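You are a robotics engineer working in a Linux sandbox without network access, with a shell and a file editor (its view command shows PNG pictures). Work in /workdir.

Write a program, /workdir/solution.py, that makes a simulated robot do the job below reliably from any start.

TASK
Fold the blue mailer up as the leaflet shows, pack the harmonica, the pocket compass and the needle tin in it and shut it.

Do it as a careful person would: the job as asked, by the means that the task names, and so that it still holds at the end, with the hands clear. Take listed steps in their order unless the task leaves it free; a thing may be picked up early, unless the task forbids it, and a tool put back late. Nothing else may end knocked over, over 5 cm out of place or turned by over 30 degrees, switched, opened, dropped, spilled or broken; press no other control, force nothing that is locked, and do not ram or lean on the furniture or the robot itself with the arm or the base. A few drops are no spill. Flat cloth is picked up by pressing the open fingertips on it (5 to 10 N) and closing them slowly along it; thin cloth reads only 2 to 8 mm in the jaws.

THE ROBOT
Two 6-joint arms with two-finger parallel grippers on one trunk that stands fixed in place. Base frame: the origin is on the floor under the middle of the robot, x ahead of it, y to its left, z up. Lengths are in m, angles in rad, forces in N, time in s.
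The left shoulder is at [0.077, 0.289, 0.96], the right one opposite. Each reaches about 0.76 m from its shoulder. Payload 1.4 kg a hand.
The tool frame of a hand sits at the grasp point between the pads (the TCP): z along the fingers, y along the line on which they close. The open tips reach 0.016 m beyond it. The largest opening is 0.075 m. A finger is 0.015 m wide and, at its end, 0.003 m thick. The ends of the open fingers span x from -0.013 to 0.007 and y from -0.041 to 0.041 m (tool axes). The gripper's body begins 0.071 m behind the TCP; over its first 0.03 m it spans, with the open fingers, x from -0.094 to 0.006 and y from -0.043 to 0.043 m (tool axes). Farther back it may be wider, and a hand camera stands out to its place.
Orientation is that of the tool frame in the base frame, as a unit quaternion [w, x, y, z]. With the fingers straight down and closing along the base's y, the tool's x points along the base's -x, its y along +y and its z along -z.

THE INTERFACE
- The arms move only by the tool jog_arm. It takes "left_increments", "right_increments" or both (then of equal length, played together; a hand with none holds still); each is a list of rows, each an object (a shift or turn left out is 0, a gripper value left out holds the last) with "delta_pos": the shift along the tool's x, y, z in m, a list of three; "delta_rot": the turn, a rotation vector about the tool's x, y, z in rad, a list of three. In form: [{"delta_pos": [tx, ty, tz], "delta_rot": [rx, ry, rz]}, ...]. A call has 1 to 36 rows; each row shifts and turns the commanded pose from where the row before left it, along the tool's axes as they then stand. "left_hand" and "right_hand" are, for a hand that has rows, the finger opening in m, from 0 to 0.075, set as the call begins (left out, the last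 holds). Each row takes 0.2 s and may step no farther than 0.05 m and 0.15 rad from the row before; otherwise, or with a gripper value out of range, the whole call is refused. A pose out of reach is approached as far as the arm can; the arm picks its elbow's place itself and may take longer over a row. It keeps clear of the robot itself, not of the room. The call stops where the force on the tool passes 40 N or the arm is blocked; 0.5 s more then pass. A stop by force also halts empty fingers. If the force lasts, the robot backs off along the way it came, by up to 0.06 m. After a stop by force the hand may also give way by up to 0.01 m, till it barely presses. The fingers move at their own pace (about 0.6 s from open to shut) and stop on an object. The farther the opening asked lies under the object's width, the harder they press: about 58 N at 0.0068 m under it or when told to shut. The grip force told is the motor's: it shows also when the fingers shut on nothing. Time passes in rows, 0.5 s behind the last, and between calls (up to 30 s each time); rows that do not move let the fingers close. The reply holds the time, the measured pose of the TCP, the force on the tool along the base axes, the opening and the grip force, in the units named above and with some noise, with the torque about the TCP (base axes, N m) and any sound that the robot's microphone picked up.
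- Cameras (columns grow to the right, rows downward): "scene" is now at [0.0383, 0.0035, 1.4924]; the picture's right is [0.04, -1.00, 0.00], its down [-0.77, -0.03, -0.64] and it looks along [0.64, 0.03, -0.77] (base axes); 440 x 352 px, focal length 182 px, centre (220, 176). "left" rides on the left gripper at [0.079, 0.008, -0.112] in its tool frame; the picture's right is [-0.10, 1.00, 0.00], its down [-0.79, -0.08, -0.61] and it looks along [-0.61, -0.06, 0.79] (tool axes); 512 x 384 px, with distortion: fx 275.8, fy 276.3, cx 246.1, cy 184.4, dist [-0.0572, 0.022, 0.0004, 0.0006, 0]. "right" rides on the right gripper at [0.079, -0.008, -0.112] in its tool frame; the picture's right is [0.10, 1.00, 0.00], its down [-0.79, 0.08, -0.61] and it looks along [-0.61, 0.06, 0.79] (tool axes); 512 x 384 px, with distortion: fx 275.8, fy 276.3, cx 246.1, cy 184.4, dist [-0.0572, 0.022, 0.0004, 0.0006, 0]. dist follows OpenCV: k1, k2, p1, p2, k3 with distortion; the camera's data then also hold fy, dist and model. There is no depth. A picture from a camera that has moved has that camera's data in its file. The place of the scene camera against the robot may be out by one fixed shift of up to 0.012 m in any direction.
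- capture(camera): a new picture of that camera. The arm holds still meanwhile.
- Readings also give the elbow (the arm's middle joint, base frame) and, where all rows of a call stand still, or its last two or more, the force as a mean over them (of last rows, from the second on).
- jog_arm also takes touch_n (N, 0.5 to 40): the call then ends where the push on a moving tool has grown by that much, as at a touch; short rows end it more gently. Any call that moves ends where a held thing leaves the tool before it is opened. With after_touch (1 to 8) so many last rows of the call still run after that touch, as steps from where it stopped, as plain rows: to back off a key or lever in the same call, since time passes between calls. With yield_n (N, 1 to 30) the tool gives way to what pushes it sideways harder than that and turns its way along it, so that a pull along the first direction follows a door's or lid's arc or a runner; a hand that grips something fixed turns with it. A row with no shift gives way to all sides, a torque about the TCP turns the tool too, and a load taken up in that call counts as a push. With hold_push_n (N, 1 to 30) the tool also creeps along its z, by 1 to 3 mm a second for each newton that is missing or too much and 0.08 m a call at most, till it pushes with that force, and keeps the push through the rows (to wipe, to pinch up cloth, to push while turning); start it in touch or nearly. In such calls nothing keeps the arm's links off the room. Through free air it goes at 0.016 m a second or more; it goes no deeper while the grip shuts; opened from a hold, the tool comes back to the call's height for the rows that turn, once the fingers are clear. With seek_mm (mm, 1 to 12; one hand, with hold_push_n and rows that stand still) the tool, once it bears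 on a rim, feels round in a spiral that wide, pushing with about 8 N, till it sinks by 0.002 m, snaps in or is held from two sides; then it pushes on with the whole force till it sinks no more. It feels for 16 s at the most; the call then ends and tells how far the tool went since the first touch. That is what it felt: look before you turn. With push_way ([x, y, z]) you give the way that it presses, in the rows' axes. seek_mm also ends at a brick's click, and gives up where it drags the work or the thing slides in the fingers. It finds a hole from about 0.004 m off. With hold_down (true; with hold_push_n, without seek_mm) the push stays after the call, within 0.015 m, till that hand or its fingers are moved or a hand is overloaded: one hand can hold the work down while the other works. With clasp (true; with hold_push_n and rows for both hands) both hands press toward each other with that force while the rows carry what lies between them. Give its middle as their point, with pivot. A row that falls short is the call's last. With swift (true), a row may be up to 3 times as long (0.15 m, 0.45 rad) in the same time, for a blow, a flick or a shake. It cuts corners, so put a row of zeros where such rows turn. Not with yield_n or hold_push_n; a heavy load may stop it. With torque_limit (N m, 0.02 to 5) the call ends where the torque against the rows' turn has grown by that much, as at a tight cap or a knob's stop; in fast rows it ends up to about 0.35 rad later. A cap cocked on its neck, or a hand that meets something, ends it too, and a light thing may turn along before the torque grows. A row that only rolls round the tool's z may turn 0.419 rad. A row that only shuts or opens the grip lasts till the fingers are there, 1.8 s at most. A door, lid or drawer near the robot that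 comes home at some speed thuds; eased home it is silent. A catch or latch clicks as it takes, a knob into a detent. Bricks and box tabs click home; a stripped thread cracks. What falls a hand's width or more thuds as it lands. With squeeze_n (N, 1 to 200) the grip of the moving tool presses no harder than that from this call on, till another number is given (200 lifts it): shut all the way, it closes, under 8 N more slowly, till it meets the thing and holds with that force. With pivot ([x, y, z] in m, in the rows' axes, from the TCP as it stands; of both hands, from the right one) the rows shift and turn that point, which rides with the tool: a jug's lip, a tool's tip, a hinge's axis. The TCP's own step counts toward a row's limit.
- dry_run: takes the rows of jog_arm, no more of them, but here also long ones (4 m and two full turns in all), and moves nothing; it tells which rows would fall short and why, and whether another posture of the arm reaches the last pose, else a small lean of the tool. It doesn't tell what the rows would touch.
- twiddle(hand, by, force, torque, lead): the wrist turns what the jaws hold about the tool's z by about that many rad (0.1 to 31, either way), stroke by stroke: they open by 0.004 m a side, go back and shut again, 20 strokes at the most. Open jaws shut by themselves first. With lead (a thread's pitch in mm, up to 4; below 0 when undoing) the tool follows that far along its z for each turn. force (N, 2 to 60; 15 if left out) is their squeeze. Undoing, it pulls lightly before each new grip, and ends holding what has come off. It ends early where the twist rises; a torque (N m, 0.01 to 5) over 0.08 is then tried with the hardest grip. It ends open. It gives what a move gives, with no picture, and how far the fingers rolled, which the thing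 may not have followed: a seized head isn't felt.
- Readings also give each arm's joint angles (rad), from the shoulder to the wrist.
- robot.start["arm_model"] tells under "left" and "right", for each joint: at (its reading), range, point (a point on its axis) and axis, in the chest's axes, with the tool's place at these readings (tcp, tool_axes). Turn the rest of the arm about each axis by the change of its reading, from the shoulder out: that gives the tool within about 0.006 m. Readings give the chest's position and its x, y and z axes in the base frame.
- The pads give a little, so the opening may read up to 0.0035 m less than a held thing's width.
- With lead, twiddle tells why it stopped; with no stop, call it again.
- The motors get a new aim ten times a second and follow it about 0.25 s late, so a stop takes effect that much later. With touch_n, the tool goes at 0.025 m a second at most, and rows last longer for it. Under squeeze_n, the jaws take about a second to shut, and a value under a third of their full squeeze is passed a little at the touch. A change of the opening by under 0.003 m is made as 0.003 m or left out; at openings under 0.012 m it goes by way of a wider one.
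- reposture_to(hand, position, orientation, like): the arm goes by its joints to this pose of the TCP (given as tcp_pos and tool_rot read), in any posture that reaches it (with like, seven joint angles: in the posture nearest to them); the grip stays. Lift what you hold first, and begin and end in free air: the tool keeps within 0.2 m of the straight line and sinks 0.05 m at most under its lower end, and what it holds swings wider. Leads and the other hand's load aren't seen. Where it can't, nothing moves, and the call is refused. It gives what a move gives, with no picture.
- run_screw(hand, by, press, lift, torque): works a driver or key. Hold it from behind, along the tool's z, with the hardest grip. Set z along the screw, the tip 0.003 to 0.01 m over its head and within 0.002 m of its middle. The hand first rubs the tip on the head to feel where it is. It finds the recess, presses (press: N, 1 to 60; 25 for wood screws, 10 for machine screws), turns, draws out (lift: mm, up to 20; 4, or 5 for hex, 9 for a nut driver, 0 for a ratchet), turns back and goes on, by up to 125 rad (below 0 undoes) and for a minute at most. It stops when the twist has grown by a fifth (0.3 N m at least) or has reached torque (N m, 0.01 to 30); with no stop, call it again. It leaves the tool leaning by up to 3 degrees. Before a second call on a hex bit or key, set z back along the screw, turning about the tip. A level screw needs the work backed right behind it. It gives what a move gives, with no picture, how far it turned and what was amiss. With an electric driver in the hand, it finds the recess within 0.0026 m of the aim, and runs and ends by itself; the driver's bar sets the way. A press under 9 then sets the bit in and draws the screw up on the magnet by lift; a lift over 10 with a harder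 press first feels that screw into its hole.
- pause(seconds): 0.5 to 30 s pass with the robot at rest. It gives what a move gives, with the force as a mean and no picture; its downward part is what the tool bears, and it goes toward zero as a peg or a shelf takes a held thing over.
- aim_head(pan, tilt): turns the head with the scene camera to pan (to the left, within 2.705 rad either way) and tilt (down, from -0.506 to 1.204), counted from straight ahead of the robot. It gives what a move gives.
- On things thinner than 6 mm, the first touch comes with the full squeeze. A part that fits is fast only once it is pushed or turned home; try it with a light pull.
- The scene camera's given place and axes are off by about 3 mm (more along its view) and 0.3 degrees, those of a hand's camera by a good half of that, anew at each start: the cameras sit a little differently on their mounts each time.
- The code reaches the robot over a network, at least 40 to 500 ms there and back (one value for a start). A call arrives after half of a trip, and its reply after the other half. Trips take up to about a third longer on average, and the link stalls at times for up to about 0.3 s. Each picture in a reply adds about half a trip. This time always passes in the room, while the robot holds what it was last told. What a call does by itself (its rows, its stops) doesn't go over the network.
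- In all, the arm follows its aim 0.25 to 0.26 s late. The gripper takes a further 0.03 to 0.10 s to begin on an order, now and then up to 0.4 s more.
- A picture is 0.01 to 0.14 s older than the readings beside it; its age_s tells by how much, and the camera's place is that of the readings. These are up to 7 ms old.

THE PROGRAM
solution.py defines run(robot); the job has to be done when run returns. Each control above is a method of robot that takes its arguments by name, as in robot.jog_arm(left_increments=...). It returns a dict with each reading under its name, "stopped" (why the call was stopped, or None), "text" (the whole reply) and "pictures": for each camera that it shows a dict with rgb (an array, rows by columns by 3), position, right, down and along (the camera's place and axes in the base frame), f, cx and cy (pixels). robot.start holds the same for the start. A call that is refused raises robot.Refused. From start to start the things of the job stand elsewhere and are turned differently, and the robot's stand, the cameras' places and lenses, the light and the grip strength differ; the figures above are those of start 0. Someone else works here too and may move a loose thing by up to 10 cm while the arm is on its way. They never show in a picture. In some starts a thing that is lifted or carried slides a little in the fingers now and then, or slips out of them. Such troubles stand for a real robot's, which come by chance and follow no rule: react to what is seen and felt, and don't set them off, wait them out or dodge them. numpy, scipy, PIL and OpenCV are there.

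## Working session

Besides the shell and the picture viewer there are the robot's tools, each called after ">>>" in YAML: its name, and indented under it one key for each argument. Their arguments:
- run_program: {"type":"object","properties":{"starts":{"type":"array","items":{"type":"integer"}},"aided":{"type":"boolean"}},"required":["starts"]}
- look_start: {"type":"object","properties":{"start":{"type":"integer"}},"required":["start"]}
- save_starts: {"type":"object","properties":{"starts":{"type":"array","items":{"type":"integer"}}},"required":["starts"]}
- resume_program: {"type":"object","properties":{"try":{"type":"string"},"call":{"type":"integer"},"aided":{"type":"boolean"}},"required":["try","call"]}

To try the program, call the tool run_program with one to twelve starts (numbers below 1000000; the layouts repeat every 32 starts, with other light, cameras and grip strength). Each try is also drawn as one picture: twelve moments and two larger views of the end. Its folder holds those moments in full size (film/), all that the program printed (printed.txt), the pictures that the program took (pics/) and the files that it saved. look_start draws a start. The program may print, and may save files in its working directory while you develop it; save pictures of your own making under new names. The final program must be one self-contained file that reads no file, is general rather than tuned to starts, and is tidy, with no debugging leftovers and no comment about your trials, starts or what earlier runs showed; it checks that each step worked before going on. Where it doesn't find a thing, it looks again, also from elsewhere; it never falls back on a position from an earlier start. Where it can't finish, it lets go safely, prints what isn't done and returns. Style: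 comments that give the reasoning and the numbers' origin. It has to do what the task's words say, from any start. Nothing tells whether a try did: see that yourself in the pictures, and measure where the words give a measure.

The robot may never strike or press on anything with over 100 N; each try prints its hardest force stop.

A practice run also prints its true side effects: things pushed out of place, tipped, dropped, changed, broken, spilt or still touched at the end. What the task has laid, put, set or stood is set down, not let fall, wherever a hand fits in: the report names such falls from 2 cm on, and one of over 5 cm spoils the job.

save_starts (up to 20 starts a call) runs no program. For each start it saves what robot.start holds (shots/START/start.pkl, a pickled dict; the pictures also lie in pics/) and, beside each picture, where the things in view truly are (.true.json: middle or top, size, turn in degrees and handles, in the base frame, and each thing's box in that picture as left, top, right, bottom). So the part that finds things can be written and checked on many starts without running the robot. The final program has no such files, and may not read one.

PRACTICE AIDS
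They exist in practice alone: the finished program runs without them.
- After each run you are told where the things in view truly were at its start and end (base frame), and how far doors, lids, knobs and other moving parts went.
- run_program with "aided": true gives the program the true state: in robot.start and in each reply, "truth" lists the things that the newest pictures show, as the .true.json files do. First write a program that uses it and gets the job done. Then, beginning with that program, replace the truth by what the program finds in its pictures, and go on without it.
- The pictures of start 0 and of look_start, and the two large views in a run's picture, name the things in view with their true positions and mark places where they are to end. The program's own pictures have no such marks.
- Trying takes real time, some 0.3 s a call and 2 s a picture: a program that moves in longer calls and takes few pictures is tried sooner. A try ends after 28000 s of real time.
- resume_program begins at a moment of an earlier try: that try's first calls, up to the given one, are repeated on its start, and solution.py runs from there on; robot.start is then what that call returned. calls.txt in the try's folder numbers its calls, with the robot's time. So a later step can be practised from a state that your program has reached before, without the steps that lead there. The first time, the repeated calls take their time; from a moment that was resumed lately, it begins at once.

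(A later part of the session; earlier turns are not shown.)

View /workdir/v/a.png

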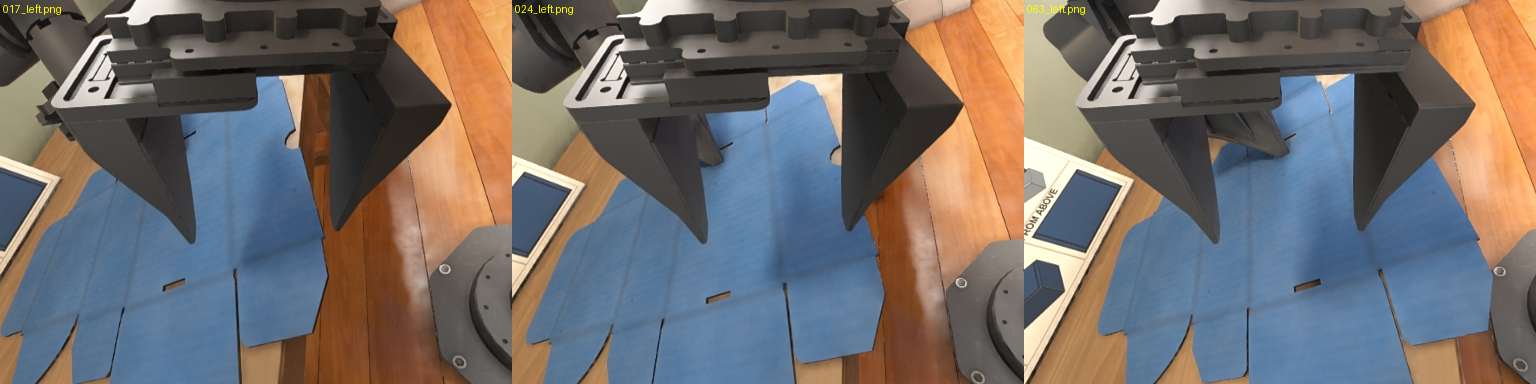

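```bash
cd /workdir && ls && cat dev/a_base.py dev/b_arm.py dev/x_util.py dev/log.py mk.sh last.sh
```

```text
__pycache__
cal1.py
dev
flat1.py
flat2.py
geo.py
kin.py
kp.py
last.sh
mk.sh
mont.py
pics
rect.py
runs
shots
solution.py
start0
tab.py
v
import numpy as np
import cv2
from scipy.ndimage import map_coordinates
from scipy.spatial.transform import Rotation

MM = 0.001
DEG = np.pi / 180
UP = np.array([0.0, 0.0, 1.0])
DOWN = np.diag([-1.0, 1.0, -1.0])
HANDS = ('left', 'right')


class Trouble(Exception):
    """A step has failed in a way that the program can't mend."""


def turn(axis, angle):
    """Rotation matrix about a unit axis (Rodrigues)."""
    x, y, z = axis
    k = np.array([[0, -z, y], [z, 0, -x], [-y, x, 0]])
    return np.eye(3) + np.sin(angle) * k + (1 - np.cos(angle)) * k @ k


def rot_x(deg):
    return turn((1, 0, 0), deg * DEG)


def rot_y(deg):
    return turn((0, 1, 0), deg * DEG)


def rot_z(deg):
    return turn((0, 0, 1), deg * DEG)


def rot_of(vec):
    angle = np.linalg.norm(vec)
    return turn(vec / angle, angle) if angle > 1e-12 else np.eye(3)


def vec_of(rot):
    return cv2.Rodrigues(np.ascontiguousarray(rot))[0].ravel() if np.trace(rot) < 2.9999 else \
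        np.array([rot[2, 1] - rot[1, 2], rot[0, 2] - rot[2, 0], rot[1, 0] - rot[0, 1]]) / 2


def rot_of_quat(q):
    return Rotation.from_quat([q[1], q[2], q[3], q[0]]).as_matrix()


def unit(v):
    v = np.asarray(v, float)
    return v / np.linalg.norm(v, axis=-1, keepdims=True)


def wrap(angle):
    return (angle + np.pi) % (2 * np.pi) - np.pi


def cross_rows(a, b):
    return a[..., [1, 2, 0]] * b[..., [2, 0, 1]] - a[..., [2, 0, 1]] * b[..., [1, 2, 0]]


class Chain:
    """Kinematics of one arm from robot.start['arm_model']."""
    MOVING = [0, 1, 3, 4, 5, 6]   # the third of the seven listed joints has no range

    def __init__(self, start, hand):
        model = start['arm_model'][hand]
        chest = np.array(start['chest position'])
        self.at = np.array(model['at'])[self.MOVING]
        self.low, self.high = np.array(model['range'])[self.MOVING].T
        self.point = np.array(model['point'])[self.MOVING] + chest
        self.axis = unit(np.array(model['axis'])[self.MOVING])
        self.tcp = np.array(model['tcp']) + chest
        self.rot = Rotation.from_matrix(np.array(model['tool_axes']).T).as_matrix()

    def links(self, q):
        rot, shift, points, axes = np.eye(3), np.zeros(3), [], []
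        for point, axis, angle in zip(self.point, self.axis, q - self.at):
            points.append(rot @ point + shift)
            axes.append(rot @ axis)
            step = turn(axis, angle)
            shift = shift + rot @ (point - step @ point)
            rot = rot @ step
        return rot @ self.tcp + shift, rot @ self.rot, np.array(points), np.array(axes)

    def pose(self, q):
        return self.links(q)[:2]

    def jacobian(self, q, at=None):
        pos, _, points, axes = self.links(q)
        return np.vstack([cross_rows(axes, (pos if at is None else at) - points).T, axes.T])

    def solve(self, pos, rot, q, margin=0.0, rounds=40):
        """Joint angles for a pose, from q on, and the miss in m (a turn counts 0.2 m a rad)."""
        for _ in range(rounds):
            p, r, points, axes = self.links(q)
            miss = np.r_[pos - p, 0.2 * vec_of(rot @ r.T)]
            if np.linalg.norm(miss) < 5e-5:
                break
            jac = np.vstack([cross_rows(axes, p - points).T, 0.2 * axes.T])
            step = np.linalg.solve(jac.T @ jac + 5e-5 * np.eye(6), jac.T @ miss)
            step *= min(1.0, 0.4 / np.abs(step).max())
            q = np.clip(q + step, self.low + margin, self.high - margin)
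        return q, np.linalg.norm(miss)


def hand_balls(opening, side):
    """The hand as balls (x, y, z, radius in m, tool axes): fingers, slide, motors, camera on its rod."""
    balls = []
    for y in (-1, 1):
        for x, z, r in ((1, 11, 3), (-2, 2, 5), (-12, -6, 4), (-2, -12, 7), (-24, -17, 6), (-4, -28, 9), (-20, -32, 9),
                        (-38, -33, 8), (-5, -48, 11), (-28, -50, 11), (-50, -50, 11), (-70, -54, 11), (-85, -58, 10)):
            balls.append((x, y * (opening / MM / 2 + r * 0.9), z, r))
        balls += [(x, 32 * y, -76, 15) for x in (-16, -44, -72)]
    balls += [(-12, 0, -76, 16), (-76, 0, -76, 16)] + [(-44, 0, z, 32) for z in (-95, -125, -155, -185)]
    balls += [(x, 6 * side, -122, 8) for x in (0, 20, 40, 60)] + [(89, 9 * side, -125, 23)]
    return np.array(balls) * MM


class Arm:
    """One arm: what it reads, what it was told, and how both differ from where it truly is."""
    STIFFNESS = np.array([80.0, 80.0, 80.0, 10.0, 10.0, 10.0])      # N m / rad
    FRICTION = np.array([0.25, 1.25, 0.7, 0.6, 0.6, 0.55]) * DEG

    def __init__(self, start, hand):
        self.hand = hand
        self.side = 1 if hand == 'left' else -1
        self.chain = Chain(start, hand)
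        self.offset = np.zeros(6)
        self.read(start)
        self.band = np.array([-self.FRICTION, self.FRICTION])
        self.opening = self.gap
        self.anchor()

    def read(self, reply):
        q = np.array(reply[self.hand + '_joint angles'])[Chain.MOVING]
        self.read_pos = np.array(reply[self.hand + '_tcp_pos'])
        self.read_rot = rot_of_quat(reply[self.hand + '_tool_rot'])
        self.q = self.chain.solve(self.read_pos, self.read_rot, q, rounds=3)[0] if q[3] > -9 else q
        self.gap = reply[self.hand + '_finger_gap']
        self.force = np.array(reply[self.hand + '_ft_force'])
        self.grip = reply[self.hand + '_gripper_force']

    def anchor(self):
        self.told = self.read_pos.copy(), self.read_rot.copy()
        self.q_told = self.q.copy()
        self.q_aim = self.q.copy()
        self.lead = np.zeros(6)
        self.push = np.zeros(3)
        self.aim = self.pose()

    def pose(self):
        return self.chain.pose(self.q + self.offset)

    def balls(self, q=None, opening=None):
        """The hand, wrist and forearm as balls in the base frame."""
        pos, rot, points, _ = self.chain.links((self.q_aim if q is None else q) + self.offset)
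        hand = hand_balls(self.opening if opening is None else opening, self.side)
        hand[:, :3] = hand[:, :3] @ rot.T + pos
        links = [np.r_[points[4], 0.036], np.r_[points[3], 0.042]]
        links += [np.r_[points[3] + s * (points[2] - points[3]), 0.045] for s in (0.25, 0.5)]
        return np.vstack([hand, links])

    def learn(self, before):
        """A joint that has just slid in free air rests at the edge of its friction: note how far that lags."""
        moved, lag = self.q - before, self.wanted() - self.q
        for j in np.nonzero(np.abs(moved) > 0.12 * DEG)[0]:
            way = int(moved[j] > 0)
            self.band[way, j] = lag[j]
        middle, half = self.band.mean(0), np.clip((self.band[1] - self.band[0]) / 2, 0.5 * self.FRICTION, 2 * self.FRICTION)
        self.band = np.array([middle - half, middle + half])

    def row_to(self, q):
        pos, rot = self.chain.pose(q)
        old_pos, old_rot = self.told
        shift, spin = old_rot.T @ (pos - old_pos), vec_of(old_rot.T @ rot)
        part = min(1.0, 0.049 / max(np.linalg.norm(shift), 1e-9), 0.148 / max(np.linalg.norm(spin), 1e-9))
        shift, spin = shift * part, spin * part
        self.told = old_pos + old_rot @ shift, old_rot @ rot_of(spin)
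        self.q_told = self.q_told + part * (q - self.q_told)
        return {'delta_pos': shift.tolist(), 'delta_rot': spin.tolist()}

    def wanted(self):
        torque = self.chain.jacobian(self.q_aim)[:3].T @ self.push
        return np.clip(self.q_aim + self.lead + torque / self.STIFFNESS, self.chain.low + 0.01, self.chain.high - 0.01)

    def step(self, pos, rot, push):
        q, miss = self.chain.solve(pos, rot, self.q_aim + self.offset, margin=0.0)
        if miss > 2 * MM:
            raise Trouble('the %s hand cannot reach %s (%.0f mm)' % (self.hand, np.round(pos, 3), miss / MM))
        q = q - self.offset
        self.lead = np.clip(self.lead + 6 * (q - self.q_aim), *self.band)
        self.q_aim, self.aim, self.push = q, (pos, rot), push
        return self.row_to(self.wanted())


def room_between(a, b):
    return (np.linalg.norm(a[:, None, :3] - b[None, :, :3], axis=2) - a[:, None, 3] - b[None, :, 3]).min()


class Way:
    """A hand's path: poses to pass, each with the force that the hand is to exert there."""

    def __init__(self, arm, speed=0.03):
        self.arm, self.speed = arm, speed
        self.steps = []
        self.pos, self.rot = arm.aim
        self.push = arm.push

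    def to(self, pos=None, rot=None, push=None, speed=None, rows=1):
        pos = self.pos if pos is None else np.asarray(pos, float)
        rot = self.rot if rot is None else rot
        push = self.push if push is None else np.asarray(push, float)
        speed = speed or self.speed
        spin = vec_of(self.rot.T @ rot)
        n = int(np.ceil(max(rows, np.linalg.norm(pos - self.pos) / speed, np.linalg.norm(spin) / min(0.12, 10 * speed))))
        for s in np.arange(1, n + 1) / n:
            self.steps.append((self.pos + s * (pos - self.pos), self.rot @ rot_of(s * spin), self.push + s * (push - self.push)))
        self.pos, self.rot, self.push = pos, rot, push
        return self

    def by(self, shift, **more):
        return self.to(self.pos + shift, **more)


class Body:
    def __init__(self, robot):
        self.robot = robot
        self.arms = {hand: Arm(robot.start, hand) for hand in HANDS}
        self.left, self.right = self.arms['left'], self.arms['right']
        self.heard = ''

    def send(self, rows, openings=None, **options):
        args = {arm.hand + '_increments': r for arm, r in rows.items()}
        for arm, opening in (openings or {}).items():
            args[arm.hand + '_hand'] = arm.opening = float(opening)
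        reply = self.reply = self.robot.jog_arm(**args, **options)
        for arm in self.arms.values():
            arm.read(reply)
        for line in reply['text'].split('\n'):
            if not line.startswith(('t:', 'left_', 'right_', 'chest', 'head', 'left joints', 'right joints')):
                print('   >>', reply['t'], line)
        if reply['stopped']:
            for arm in rows:
                arm.anchor()
        return reply['stopped']

    def follow(self, *ways, openings=None, **options):
        count = max(len(way.steps) for way in ways)
        for first in range(0, count, 36):
            rows, least = {way.arm: [] for way in ways}, 1.0
            for i in range(first, min(first + 36, count)):
                for way in ways:
                    rows[way.arm].append(way.arm.step(*way.steps[min(i, len(way.steps) - 1)]))
                least = min(least, room_between(self.left.balls(), self.right.balls()))
            if least < 0.012:
                print('   !! hands near: %.0f mm' % (least / MM))
            if least < 0:
                raise Trouble('the hands would meet')
            stopped = self.send(rows, openings, **options)
            openings = None
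            if stopped:
                return stopped

    def rest(self, arm, rows=1, opening=None, **options):
        return self.send({arm: [arm.row_to(arm.wanted()) for _ in range(rows)]}, None if opening is None else {arm: opening}, **options)

    def settle(self, *arms, within=1.0 * MM, rounds=4):
        """In free air: nudge each joint across its friction until the hand is where it was aimed."""
        self.send({arm: [arm.row_to(arm.wanted())] for arm in arms})
        for _ in range(rounds):
            rows = {}
            for arm in arms:
                pos, rot = arm.pose()
                if np.linalg.norm(pos - arm.aim[0]) < within and np.linalg.norm(vec_of(rot.T @ arm.aim[1])) < 1.2 * DEG:
                    continue
                miss = arm.q_aim - arm.q
                lag = arm.wanted() - arm.q
                lever = np.linalg.norm(arm.chain.jacobian(arm.q)[:3], axis=0) + 0.03
                for j in np.nonzero(np.abs(miss) * lever > 0.4 * within)[0]:
                    way = int(miss[j] > 0)
                    if (lag[j] - arm.band[way, j]) * miss[j] > 0:
                        arm.band[way, j] = lag[j]
                    arm.lead[j] = arm.band[way, j]
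                rows[arm] = [arm.row_to(arm.wanted()) for _ in range(2)]
            if not rows:
                break
            before = {arm: arm.q for arm in rows}
            self.send(rows)
            for arm in rows:
                arm.learn(before[arm])

np.set_printoptions(precision=2,suppress=True,linewidth=200)
def show(arm,tag=''):
    p,R=arm.pose()
    print(tag,arm.hand[0],'miss',(p-arm.aim[0])*1000,'rot',vec_of(R@arm.aim[1].T)/DEG,'lag',(arm.wanted()-arm.q)/DEG,'F',arm.force,'gap',arm.gap)
def angles(r,tag=''):
    T={t['name']:t for t in r['truth']}
    m=T.get('blue mailer',{})
    print(tag,r.get('t'),m.get('centre'),m.get('yaw'),m.get('tilt'),' '.join('%s=%g'%(''.join(w[0] for w in k.split()[2:]),t['now']) for k,t in T.items() if 'now' in t))
def cal0(B):
    L,R=B.left,B.right
    L.offset=np.array([-1.2,0.3,0.3,0.5,-1.63,0.36])*DEG;R.offset=np.array([-1.12,1.8,-2.0,3.3,0.15,1.8])*DEG
    L.anchor();R.anchor()
class Fr:
    def __init__(s,x,y,yaw): s.o=np.array([x,y,0.74]);s.R=rot_z(yaw)
    def p(s,u,v,w): return s.o+s.R@np.array([u,v,w])*MM
    def inv(s,p): return s.R.T@(p-s.o)/MM
def tcp(pt,rot,tool): return pt-rot@np.array(tool)*MM
def ang(r,*names):
    T={''.join(w[0] for w in t['name'].split()[2:]):t['now'] for t in r['truth'] if 'now' in t}
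    m=[t for t in r['truth'] if t['name']=='blue mailer']
    return ' '.join('%s=%s'%(n,T.get(n)) for n in names)+(' | %s %s %s'%(m[0]['centre'],m[0]['yaw'],m[0]['tilt']) if m else '')
def C(a): return np.cos(a*DEG)
def S(a): return np.sin(a*DEG)

import pickle as _pickle
class Logged:
    """dev only: records calls"""
    def __init__(s, robot):
        s.r = robot; s.start = robot.start; s.Refused = robot.Refused; s.notes = []
        s.log = [('start', {}, s.strip(robot.start))]
    def strip(s, r):
        if not isinstance(r, dict): return r
        r = dict(r)
        if r.get('pictures'): r['pictures'] = {c: {k: v for k, v in p.items() if k != 'rgb'} for c, p in r['pictures'].items()}
        return r
    def __getattr__(s, n):
        f = getattr(s.r, n)
        def g(**k):
            r = f(**k); s.log.append((n, k, s.strip(r))); s.last = r
            return r
        return g
    def note(s, k, **v):
        s.log.append(('note', k, v))
    def save(s):
        _pickle.dump(s.log, open('log.pkl', 'wb'))
def run(robot):
    robot = Logged(robot)
    try: main(robot)
    finally: robot.save()
#!/bin/bash
cd /workdir; cat dev/[a-d]_*.py dev/x_util.py dev/$1.py dev/log.py > solution.py; python3 -m py_compile solution.py
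#!/bin/bash
# usage: last.sh [first] [last] [cols] [scale]
cd /workdir; d=$(ls -d runs/* | sort -V | tail -1); echo $d; python3 mont.py v/a.png ${3:-4} ${4:-0.9} $(ls $d/pics/*png | sed -n ${1:-4},${2:-40}p)
```

```bash
cd /workdir && cat dev/e4.py dev/e3.py && cat rect.py flat2.py cal1.py
```

```text
def main(robot):
    B=Body(robot);L,R=B.left,B.right;cal0(B)
    F=Fr(0.397,0.024,15)
    rr=F.R@rot_x(35)@DOWN
    B.follow(Way(R).to(tcp(F.p(5,-60,100),rr,[0,0,14]),rr).to(tcp(F.p(5,-60,15),rr,[0,0,14])),openings={R:0.0})
    B.settle(R)
    B.follow(Way(R).to(tcp(F.p(5,-60,3),rr,[0,0,14]),speed=.005).to(push=[0,0,-18],rows=3));show(R,'hold')
    rl=F.R@rot_y(-30)@rot_z(-90)@DOWN;tip=[0,-38,14]
    V=75
    B.follow(Way(L).to(tcp(F.p(-125,V,100),rl,tip),rl).to(tcp(F.p(-125,V,10),rl,tip)))
    B.settle(L);robot.capture(camera='left')
    def st(tag):
        p,r=L.pose();print(tag,'tip',F.inv(p+r@np.array(tip)*MM),'F',L.force,ang(B.reply,'fw','bw'))
    B.follow(Way(L).to(tcp(F.p(-120,V,-8),rl,tip),speed=.004).to(tcp(F.p(-113,V,-8),rl,tip),speed=.004));st('down')
    def arc(a,r,rot=rl): return dict(pos=tcp(F.p(-51.5-r*C(a),V,1+r*S(a)),rot,tip),rot=rot,speed=0.006)
    for a in[5,10,20,30]:
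        B.follow(Way(L).to(**arc(a,55)));st(a)
    robot.capture(camera='left')
    B.follow(Way(L).to(**arc(0,58)));st('off')
    for top in[50,70,90,110,130,150]:
        w=Way(L)
        for a in range(10,top+1,10): w.to(**arc(a,50))
        B.follow(w);B.rest(L,3)
        st(top)
        w=Way(L)
        for a in range(top-10,max(9,top-80),-10): w.to(**arc(a,50))
        B.follow(w);st('off')
        print(ang(robot.pause(seconds=10),'fw'))
    robot.capture(camera='left')
    print(ang(robot.pause(seconds=30),'fw'))
    print(ang(robot.pause(seconds=30),'fw'))
def main(robot):
    B=Body(robot);L,R=B.left,B.right;cal0(B)
    F=Fr(0.397,0.024,15)
    def tcp(pt,rot,tool): return pt-rot@np.array(tool)*MM
    # right holds
    rr=F.R@rot_x(25)@DOWN
    B.follow(Way(R).to(tcp(F.p(0,-50,100),rr,[0,0,14]),rr).to(tcp(F.p(0,-50,15),rr,[0,0,14])),openings={R:0})
    B.settle(R)
    B.follow(Way(R).to(tcp(F.p(0,-50,3),rr,[0,0,14]),speed=.005).to(push=[0,0,-12],rows=3));show(R,'hold')
    # left scoops, tool leaning away (top toward +v); lower finger is +y
    for tilt in[40]:
        rl=F.R@rot_x(-tilt)@DOWN;tip=[0,39,14]
        B.follow(Way(L).to(tcp(F.p(-25,235,80),rl,tip),rl).to(tcp(F.p(-25,235,12),rl,tip)))
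        B.settle(L);robot.capture(camera='left')
        def st(tag):
            p,r=L.pose();print(tag,'tip',F.inv(p+r@np.array(tip)*MM),'F',L.force);angles(B.reply)
        B.follow(Way(L).to(tcp(F.p(-25,235,1),rl,tip),push=[0,0,-2],speed=.004));st('down')
        B.follow(Way(L).to(tcp(F.p(-25,219,1),rl,tip),speed=.003));st('in')
        B.follow(Way(L).to(push=F.R@[0,-4,-1],rows=3));st('push');robot.capture(camera='left')
        for a in[2,4,6,10,15,20]:
            B.follow(Way(L).to(tcp(F.p(-25,88+131*np.cos(a*DEG),1+131*np.sin(a*DEG)),rl,tip),push=F.R@rot_x(a)@[0,-4,0.5],speed=.003));st(a)
        robot.capture(camera='left')
        for a in[30,40,50,60]:
            B.follow(Way(L).to(tcp(F.p(-25,88+120*np.cos(a*DEG),1+120*np.sin(a*DEG)),rl,tip),push=[0,0,0],speed=.006));st(a)
        robot.capture(camera='left')
        B.follow(Way(L).by(F.R@[0,0.06,0],speed=0.01));st('off')
        for k in range(3):
            r=robot.pause(seconds=5);angles(r)
        robot.capture(camera='left')
import json,numpy as np,cv2
from scipy.spatial.transform import Rotation as Rot
def load(f):
    d=json.load(open(f+'.json')); d['rgb']=cv2.imread(f+'.png')[:,:,::-1].copy(); return d
def camR(d): return Rot.from_matrix(np.array([d['right'],d['down'],d['along']]).T).as_matrix()
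def proj(d,R,p,X):
    c=(X-p)@R; x=c[...,0]/c[...,2];y=c[...,1]/c[...,2]
    k1,k2,p1,p2,k3=d.get('dist',[0]*5); r2=x*x+y*y; g=1+k1*r2+k2*r2*r2
    xd=x*g+2*p1*x*y+p2*(r2+2*x*x); yd=y*g+p1*(r2+2*y*y)+2*p2*x*y
    return np.stack([d['f']*xd+d['cx'],d.get('fy',d['f'])*yd+d['cy']],-1)
if __name__=='__main__':
    a=np.radians(15);c=np.array([0.397,0.024])
    U,V=np.meshgrid(np.arange(0.3,-0.15,-0.0005),np.arange(0.25,-0.25,-0.0005),indexing='ij')
    X=np.stack([c[0]+np.cos(a)*U-np.sin(a)*V,c[1]+np.sin(a)*U+np.cos(a)*V,0*U+0.743],-1)
    out=[]
    for f in ['runs/005_start0/pics/026_left','runs/005_start0/pics/028_left','runs/005_start0/pics/030_left','shots/0/pics/000_left']:
        d=load(f);m=proj(d,camR(d),np.array(d['position']),X).astype(np.float32)
        im=cv2.remap(d['rgb'],m[...,0],m[...,1],cv2.INTER_CUBIC)
        for u in[-0.0515,0.0515,0.1144,0.2141]: cv2.line(im,(0,int((0.3-u)/.0005)),(1000,int((0.3-u)/.0005)),(255,255,0),1)
        for v in[-0.088,0.088,0.1513,-0.1513]: cv2.line(im,(int((0.25-v)/.0005),0),(int((0.25-v)/.0005),900),(255,255,0),1)
        out.append(im)
    cv2.imwrite('v/a.png',np.vstack([np.hstack(out[:2]),np.hstack(out[2:])])[:,:,::-1])
import pickle,glob,numpy as np,cv2,sys
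from rect import *
from kin import *
from scipy.ndimage import map_coordinates
from scipy.optimize import least_squares
np.set_printoptions(precision=2,suppress=True,linewidth=200)
V0=np.array([(-114.3,11),(-114.3,85),(-112.6,85),(-112.3,107),(-97,131),(-57.5,131),(52.8,135),(52.8,151.3),(48.5,151.3),(46.3,219.6),(9,219.6),
 (123.6,99.5),(134.5,112.5),(148,123.8),(163,131.3),(190,131),(207.5,80),(214,73.2),(251,73.2),(260.5,70.5),(267.5,64.2),(271,55),(271,0),(11,79.2),(11,84),(-11,84),(-11,79.2)],float)
E=[(0,1,0),(2,3,1),(3,4,1),(4,5,1),(7,6,1),(9,8,1),(10,9,1),(11,12,0),(12,13,0),(13,14,0),(14,15,0),(15,16,0),(17,18,0),(18,19,0),(19,20,0),(20,21,0),(21,22,0),(23,24,0),(24,25,0),(25,26,0),(26,23,0)]
S=[]
for i,(a,b,m) in enumerate(E):
    L=np.linalg.norm(V0[a]-V0[b])
    for su in((1,-1) if m else (1,)):
        for sv in(1,-1):
            for s in (np.linspace(3,L-3,int(L/4)) if L>8 else [L/2]): S.append((a,b,s/L,su,sv,i))
S=np.array(S);A=S[:,0].astype(int);B=S[:,1].astype(int);SG=S[:,3:5]
def pts(V):
    t=V[B]-V[A];t/=np.linalg.norm(t,axis=1)[:,None]
    return (V[A]+(V[B]-V[A])*S[:,2:3])*SG/1000,t[:,::-1]*[-1,1]*SG
def blue(rgb):
    f=rgb.astype(np.float32)
    return (f[...,2]-f[...,0])/(f[...,2]+f[...,0]+20)
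def world(P,pose,z):
    x,y,a=pose;return np.stack([x+np.cos(a)*P[...,0]-np.sin(a)*P[...,1],y+np.sin(a)*P[...,0]+np.cos(a)*P[...,1],0*P[...,0]+z],-1)
def measure(d,R,p,pose,V,rad):
    P,N=pts(V)
    facing=((p-world(P,pose,.7415))*(world(P+N,pose,0)-world(P,pose,0))).sum(1)>0
    z=np.where(facing,0.7402,0.7428)
    b=blue(d['rgb']);X=world(P,pose,z)
    u=proj(d,R,p,X);t=proj(d,R,p,world(P+N[:,::-1]*[1,-1]*0.001,pose,z))-u;t/=np.linalg.norm(t,axis=1)[:,None]
    n=t[:,::-1]*[1,-1];o=proj(d,R,p,world(P+N*0.001,pose,z))-u;n*=np.sign((n*o).sum(1))[:,None]
    s=np.arange(-rad-3,rad+3.1,0.5);q=u[:,None]+s[None,:,None]*n[:,None]
    v=map_coordinates(b,[q[...,1],q[...,0]],order=1,cval=np.nan)
    ins=v[:,:-12];out=v[:,12:];g=v[:,4:-8]-v[:,8:-4]
    g=np.nan_to_num(np.where((ins>0.12)&(out<-0.1),g,0))
    k=g.argmax(1);ok=(g.max(1)>0.15)&(((X-p)@R)[:,2]>0.03)&(np.abs(u-[256,192])<[256,192]).all(1)
    w=np.where(np.abs(np.arange(g.shape[1])[None]-k[:,None])<=3,np.maximum(g,0),0)
    off=(w*s[6:-6]).sum(1)/(w.sum(1)+1e-9)
    return ok,z[ok],(u+off[:,None]*n)[ok],n[ok]
if __name__=='__main__':
    fs=sorted(glob.glob('runs/006_start0/pics/*.png'))[3:]
    D=[load(f[:-4]) for f in fs];X=np.array(pickle.load(open('v/x.pkl','rb')))
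    pose=(0.397,0.024,np.radians(15));V=V0.copy()
    cam=lambda d,x:(Rot.from_rotvec(x[3:]).as_matrix()@camR(d),np.array(d['position'])+x[:3])
    from scipy.sparse import lil_matrix
    for it in range(3):
        M=[measure(d,*cam(d,x),pose,V,3) for d,x in zip(D,X)]
        def res(w):
            Vn=w[:V0.size].reshape(-1,2);P,N=pts(Vn);out=[]
            for d,x,(ok,z,tg,n) in zip(D,w[V0.size:].reshape(-1,6),M):
                out.append(((proj(d,*cam(d,x),world(P[ok],pose,z))-tg)*n).sum(1))
            wt=np.full(V0.shape,0.7);wt[0,0]=wt[1,0]=wt[9,1]=wt[10,1]=30;wt[22,0]=5
            return np.r_[np.concatenate(out),((Vn-V0)*wt).ravel()]
        w=np.r_[V.ravel(),X.ravel()];nr=len(res(w));sp=lil_matrix((nr,len(w)));sp[:,:V0.size]=1;k=0
        for i,m in enumerate(M): sp[k:k+len(m[1]),V0.size+6*i:V0.size+6*i+6]=1;k+=len(m[1])
        from scipy.optimize._numdiff import approx_derivative
        for j in range(4):
            r=res(w);J=approx_derivative(res,w,sparsity=sp,method='2-point').toarray();W=1/(1+(r/0.6)**2);W[k:]=1
            H=J.T@(J*W[:,None]);w=w-np.linalg.solve(H,J.T@(W*r))
        V=w[:V0.size].reshape(-1,2);X=w[V0.size:].reshape(-1,6);print(np.median(np.abs(r)))
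    print(np.round(V,1).tolist())
    pickle.dump((X,[H[V0.size+6*i:V0.size+6*i+6,V0.size+6*i:V0.size+6*i+6] for i in range(len(D))]),open('v/x2.pkl','wb'))
import pickle,glob,numpy as np
from rect import *
from kin import *
from scipy.optimize import least_squares
np.set_printoptions(precision=2,suppress=True,linewidth=200)
log=pickle.load(open('runs/006_start0/log.pkl','rb'));st=log[0][2]
X,H=pickle.load(open('v/x2.pkl','rb'))
caps=[];last=None
for n,k,r in log[1:]:
    if n=='jog_arm': last=r
    if n=='note': qc=r['qc']
    if n=='capture': caps.append((k['camera'],last,r,qc))
print(caps[0][2].keys())
for h in('left','right'):
    K=Kin(st,h);C=[]
    for (hh,r,c,qc),x,Hh in zip(caps,X,H):
        if hh!=h: continue
        d=c['pictures'][h];R=camR(d);p=d['position']
        q=np.array(r[h+'_joint angles'])[[0,1,3,4,5,6]]
        # camera in tool
        Rt=R_of(r[h+'_tool_rot']);pt=np.array(r[h+'_tcp_pos'])
        C.append((q,R,p,x,Hh,qc,Rt.T@(p-pt),Rt.T@R))
    pc=np.array([c[6] for c in C]);print(h,'cam in tool',pc.mean(0)*1000,pc.std(0)*1000, np.degrees(np.std([Rot.from_matrix(C[0][7].T@c[7]).as_rotvec() for c in C],0)))
    pc=pc.mean(0);Rc=Rot.from_matrix(np.mean([c[7] for c in C],0)).as_matrix()
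    for name in['off','off+grav','off+back','all']:
      def res(w,raw=False):
        out=[];e_=[]
        for q,R,p,x,Hh,qc,_,_ in C:
            pt,Rt,P,A=K.fk(q);q,_=K.ik(p-R@Rc.T@pc,R@Rc.T,q);pt,Rt,P,A=K.fk(q)
            com=pt+Rt@[-0.044,0,-0.11]
            tau=np.array([A[i]@np.cross(com-P[i],[0,0,-1.]) for i in range(6)])
            dq=w[:6].copy()
            if 'grav' in name or name=='all': dq=dq+w[12:18]*tau*10
            if 'back' in name or name=='all': dq=dq+w[18:24]*np.sign(q-qc)
            p2,R2,_,_=K.fk(q+np.radians(dq))
            pp=p2+R2@(pc+w[6:9]/1000);RR=R2@Rot.from_rotvec(np.radians(w[9:12])).as_matrix()@Rc
            e=np.r_[pp-p,Rot.from_matrix(RR@R.T).as_rotvec()]-x
            Cv=np.linalg.inv(Hh)*1.0+np.diag([0.0003**2]*3+[0.001**2]*3)
            out.append(np.linalg.cholesky(np.linalg.inv(Cv)).T@e)
            e_.append(np.r_[(e[:3]+np.cross(e[3:],pt-p))*1000,np.degrees(e[3:]),(p2-pt)*1000])
        if raw: return np.array(e_)
        return np.r_[np.concatenate(out),w[:6]/3,w[6:9]/2,w[9:12]/0.3,w[12:]/1]
      s=least_squares(res,np.zeros(24));e=res(s.x,True)
      print(name,'cost',s.cost,'\n  ',s.x[:6],s.x[6:12],s.x[12:18],s.x[18:],'\n   rms',np.sqrt((e**2).mean(0)))
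    print(e)
```

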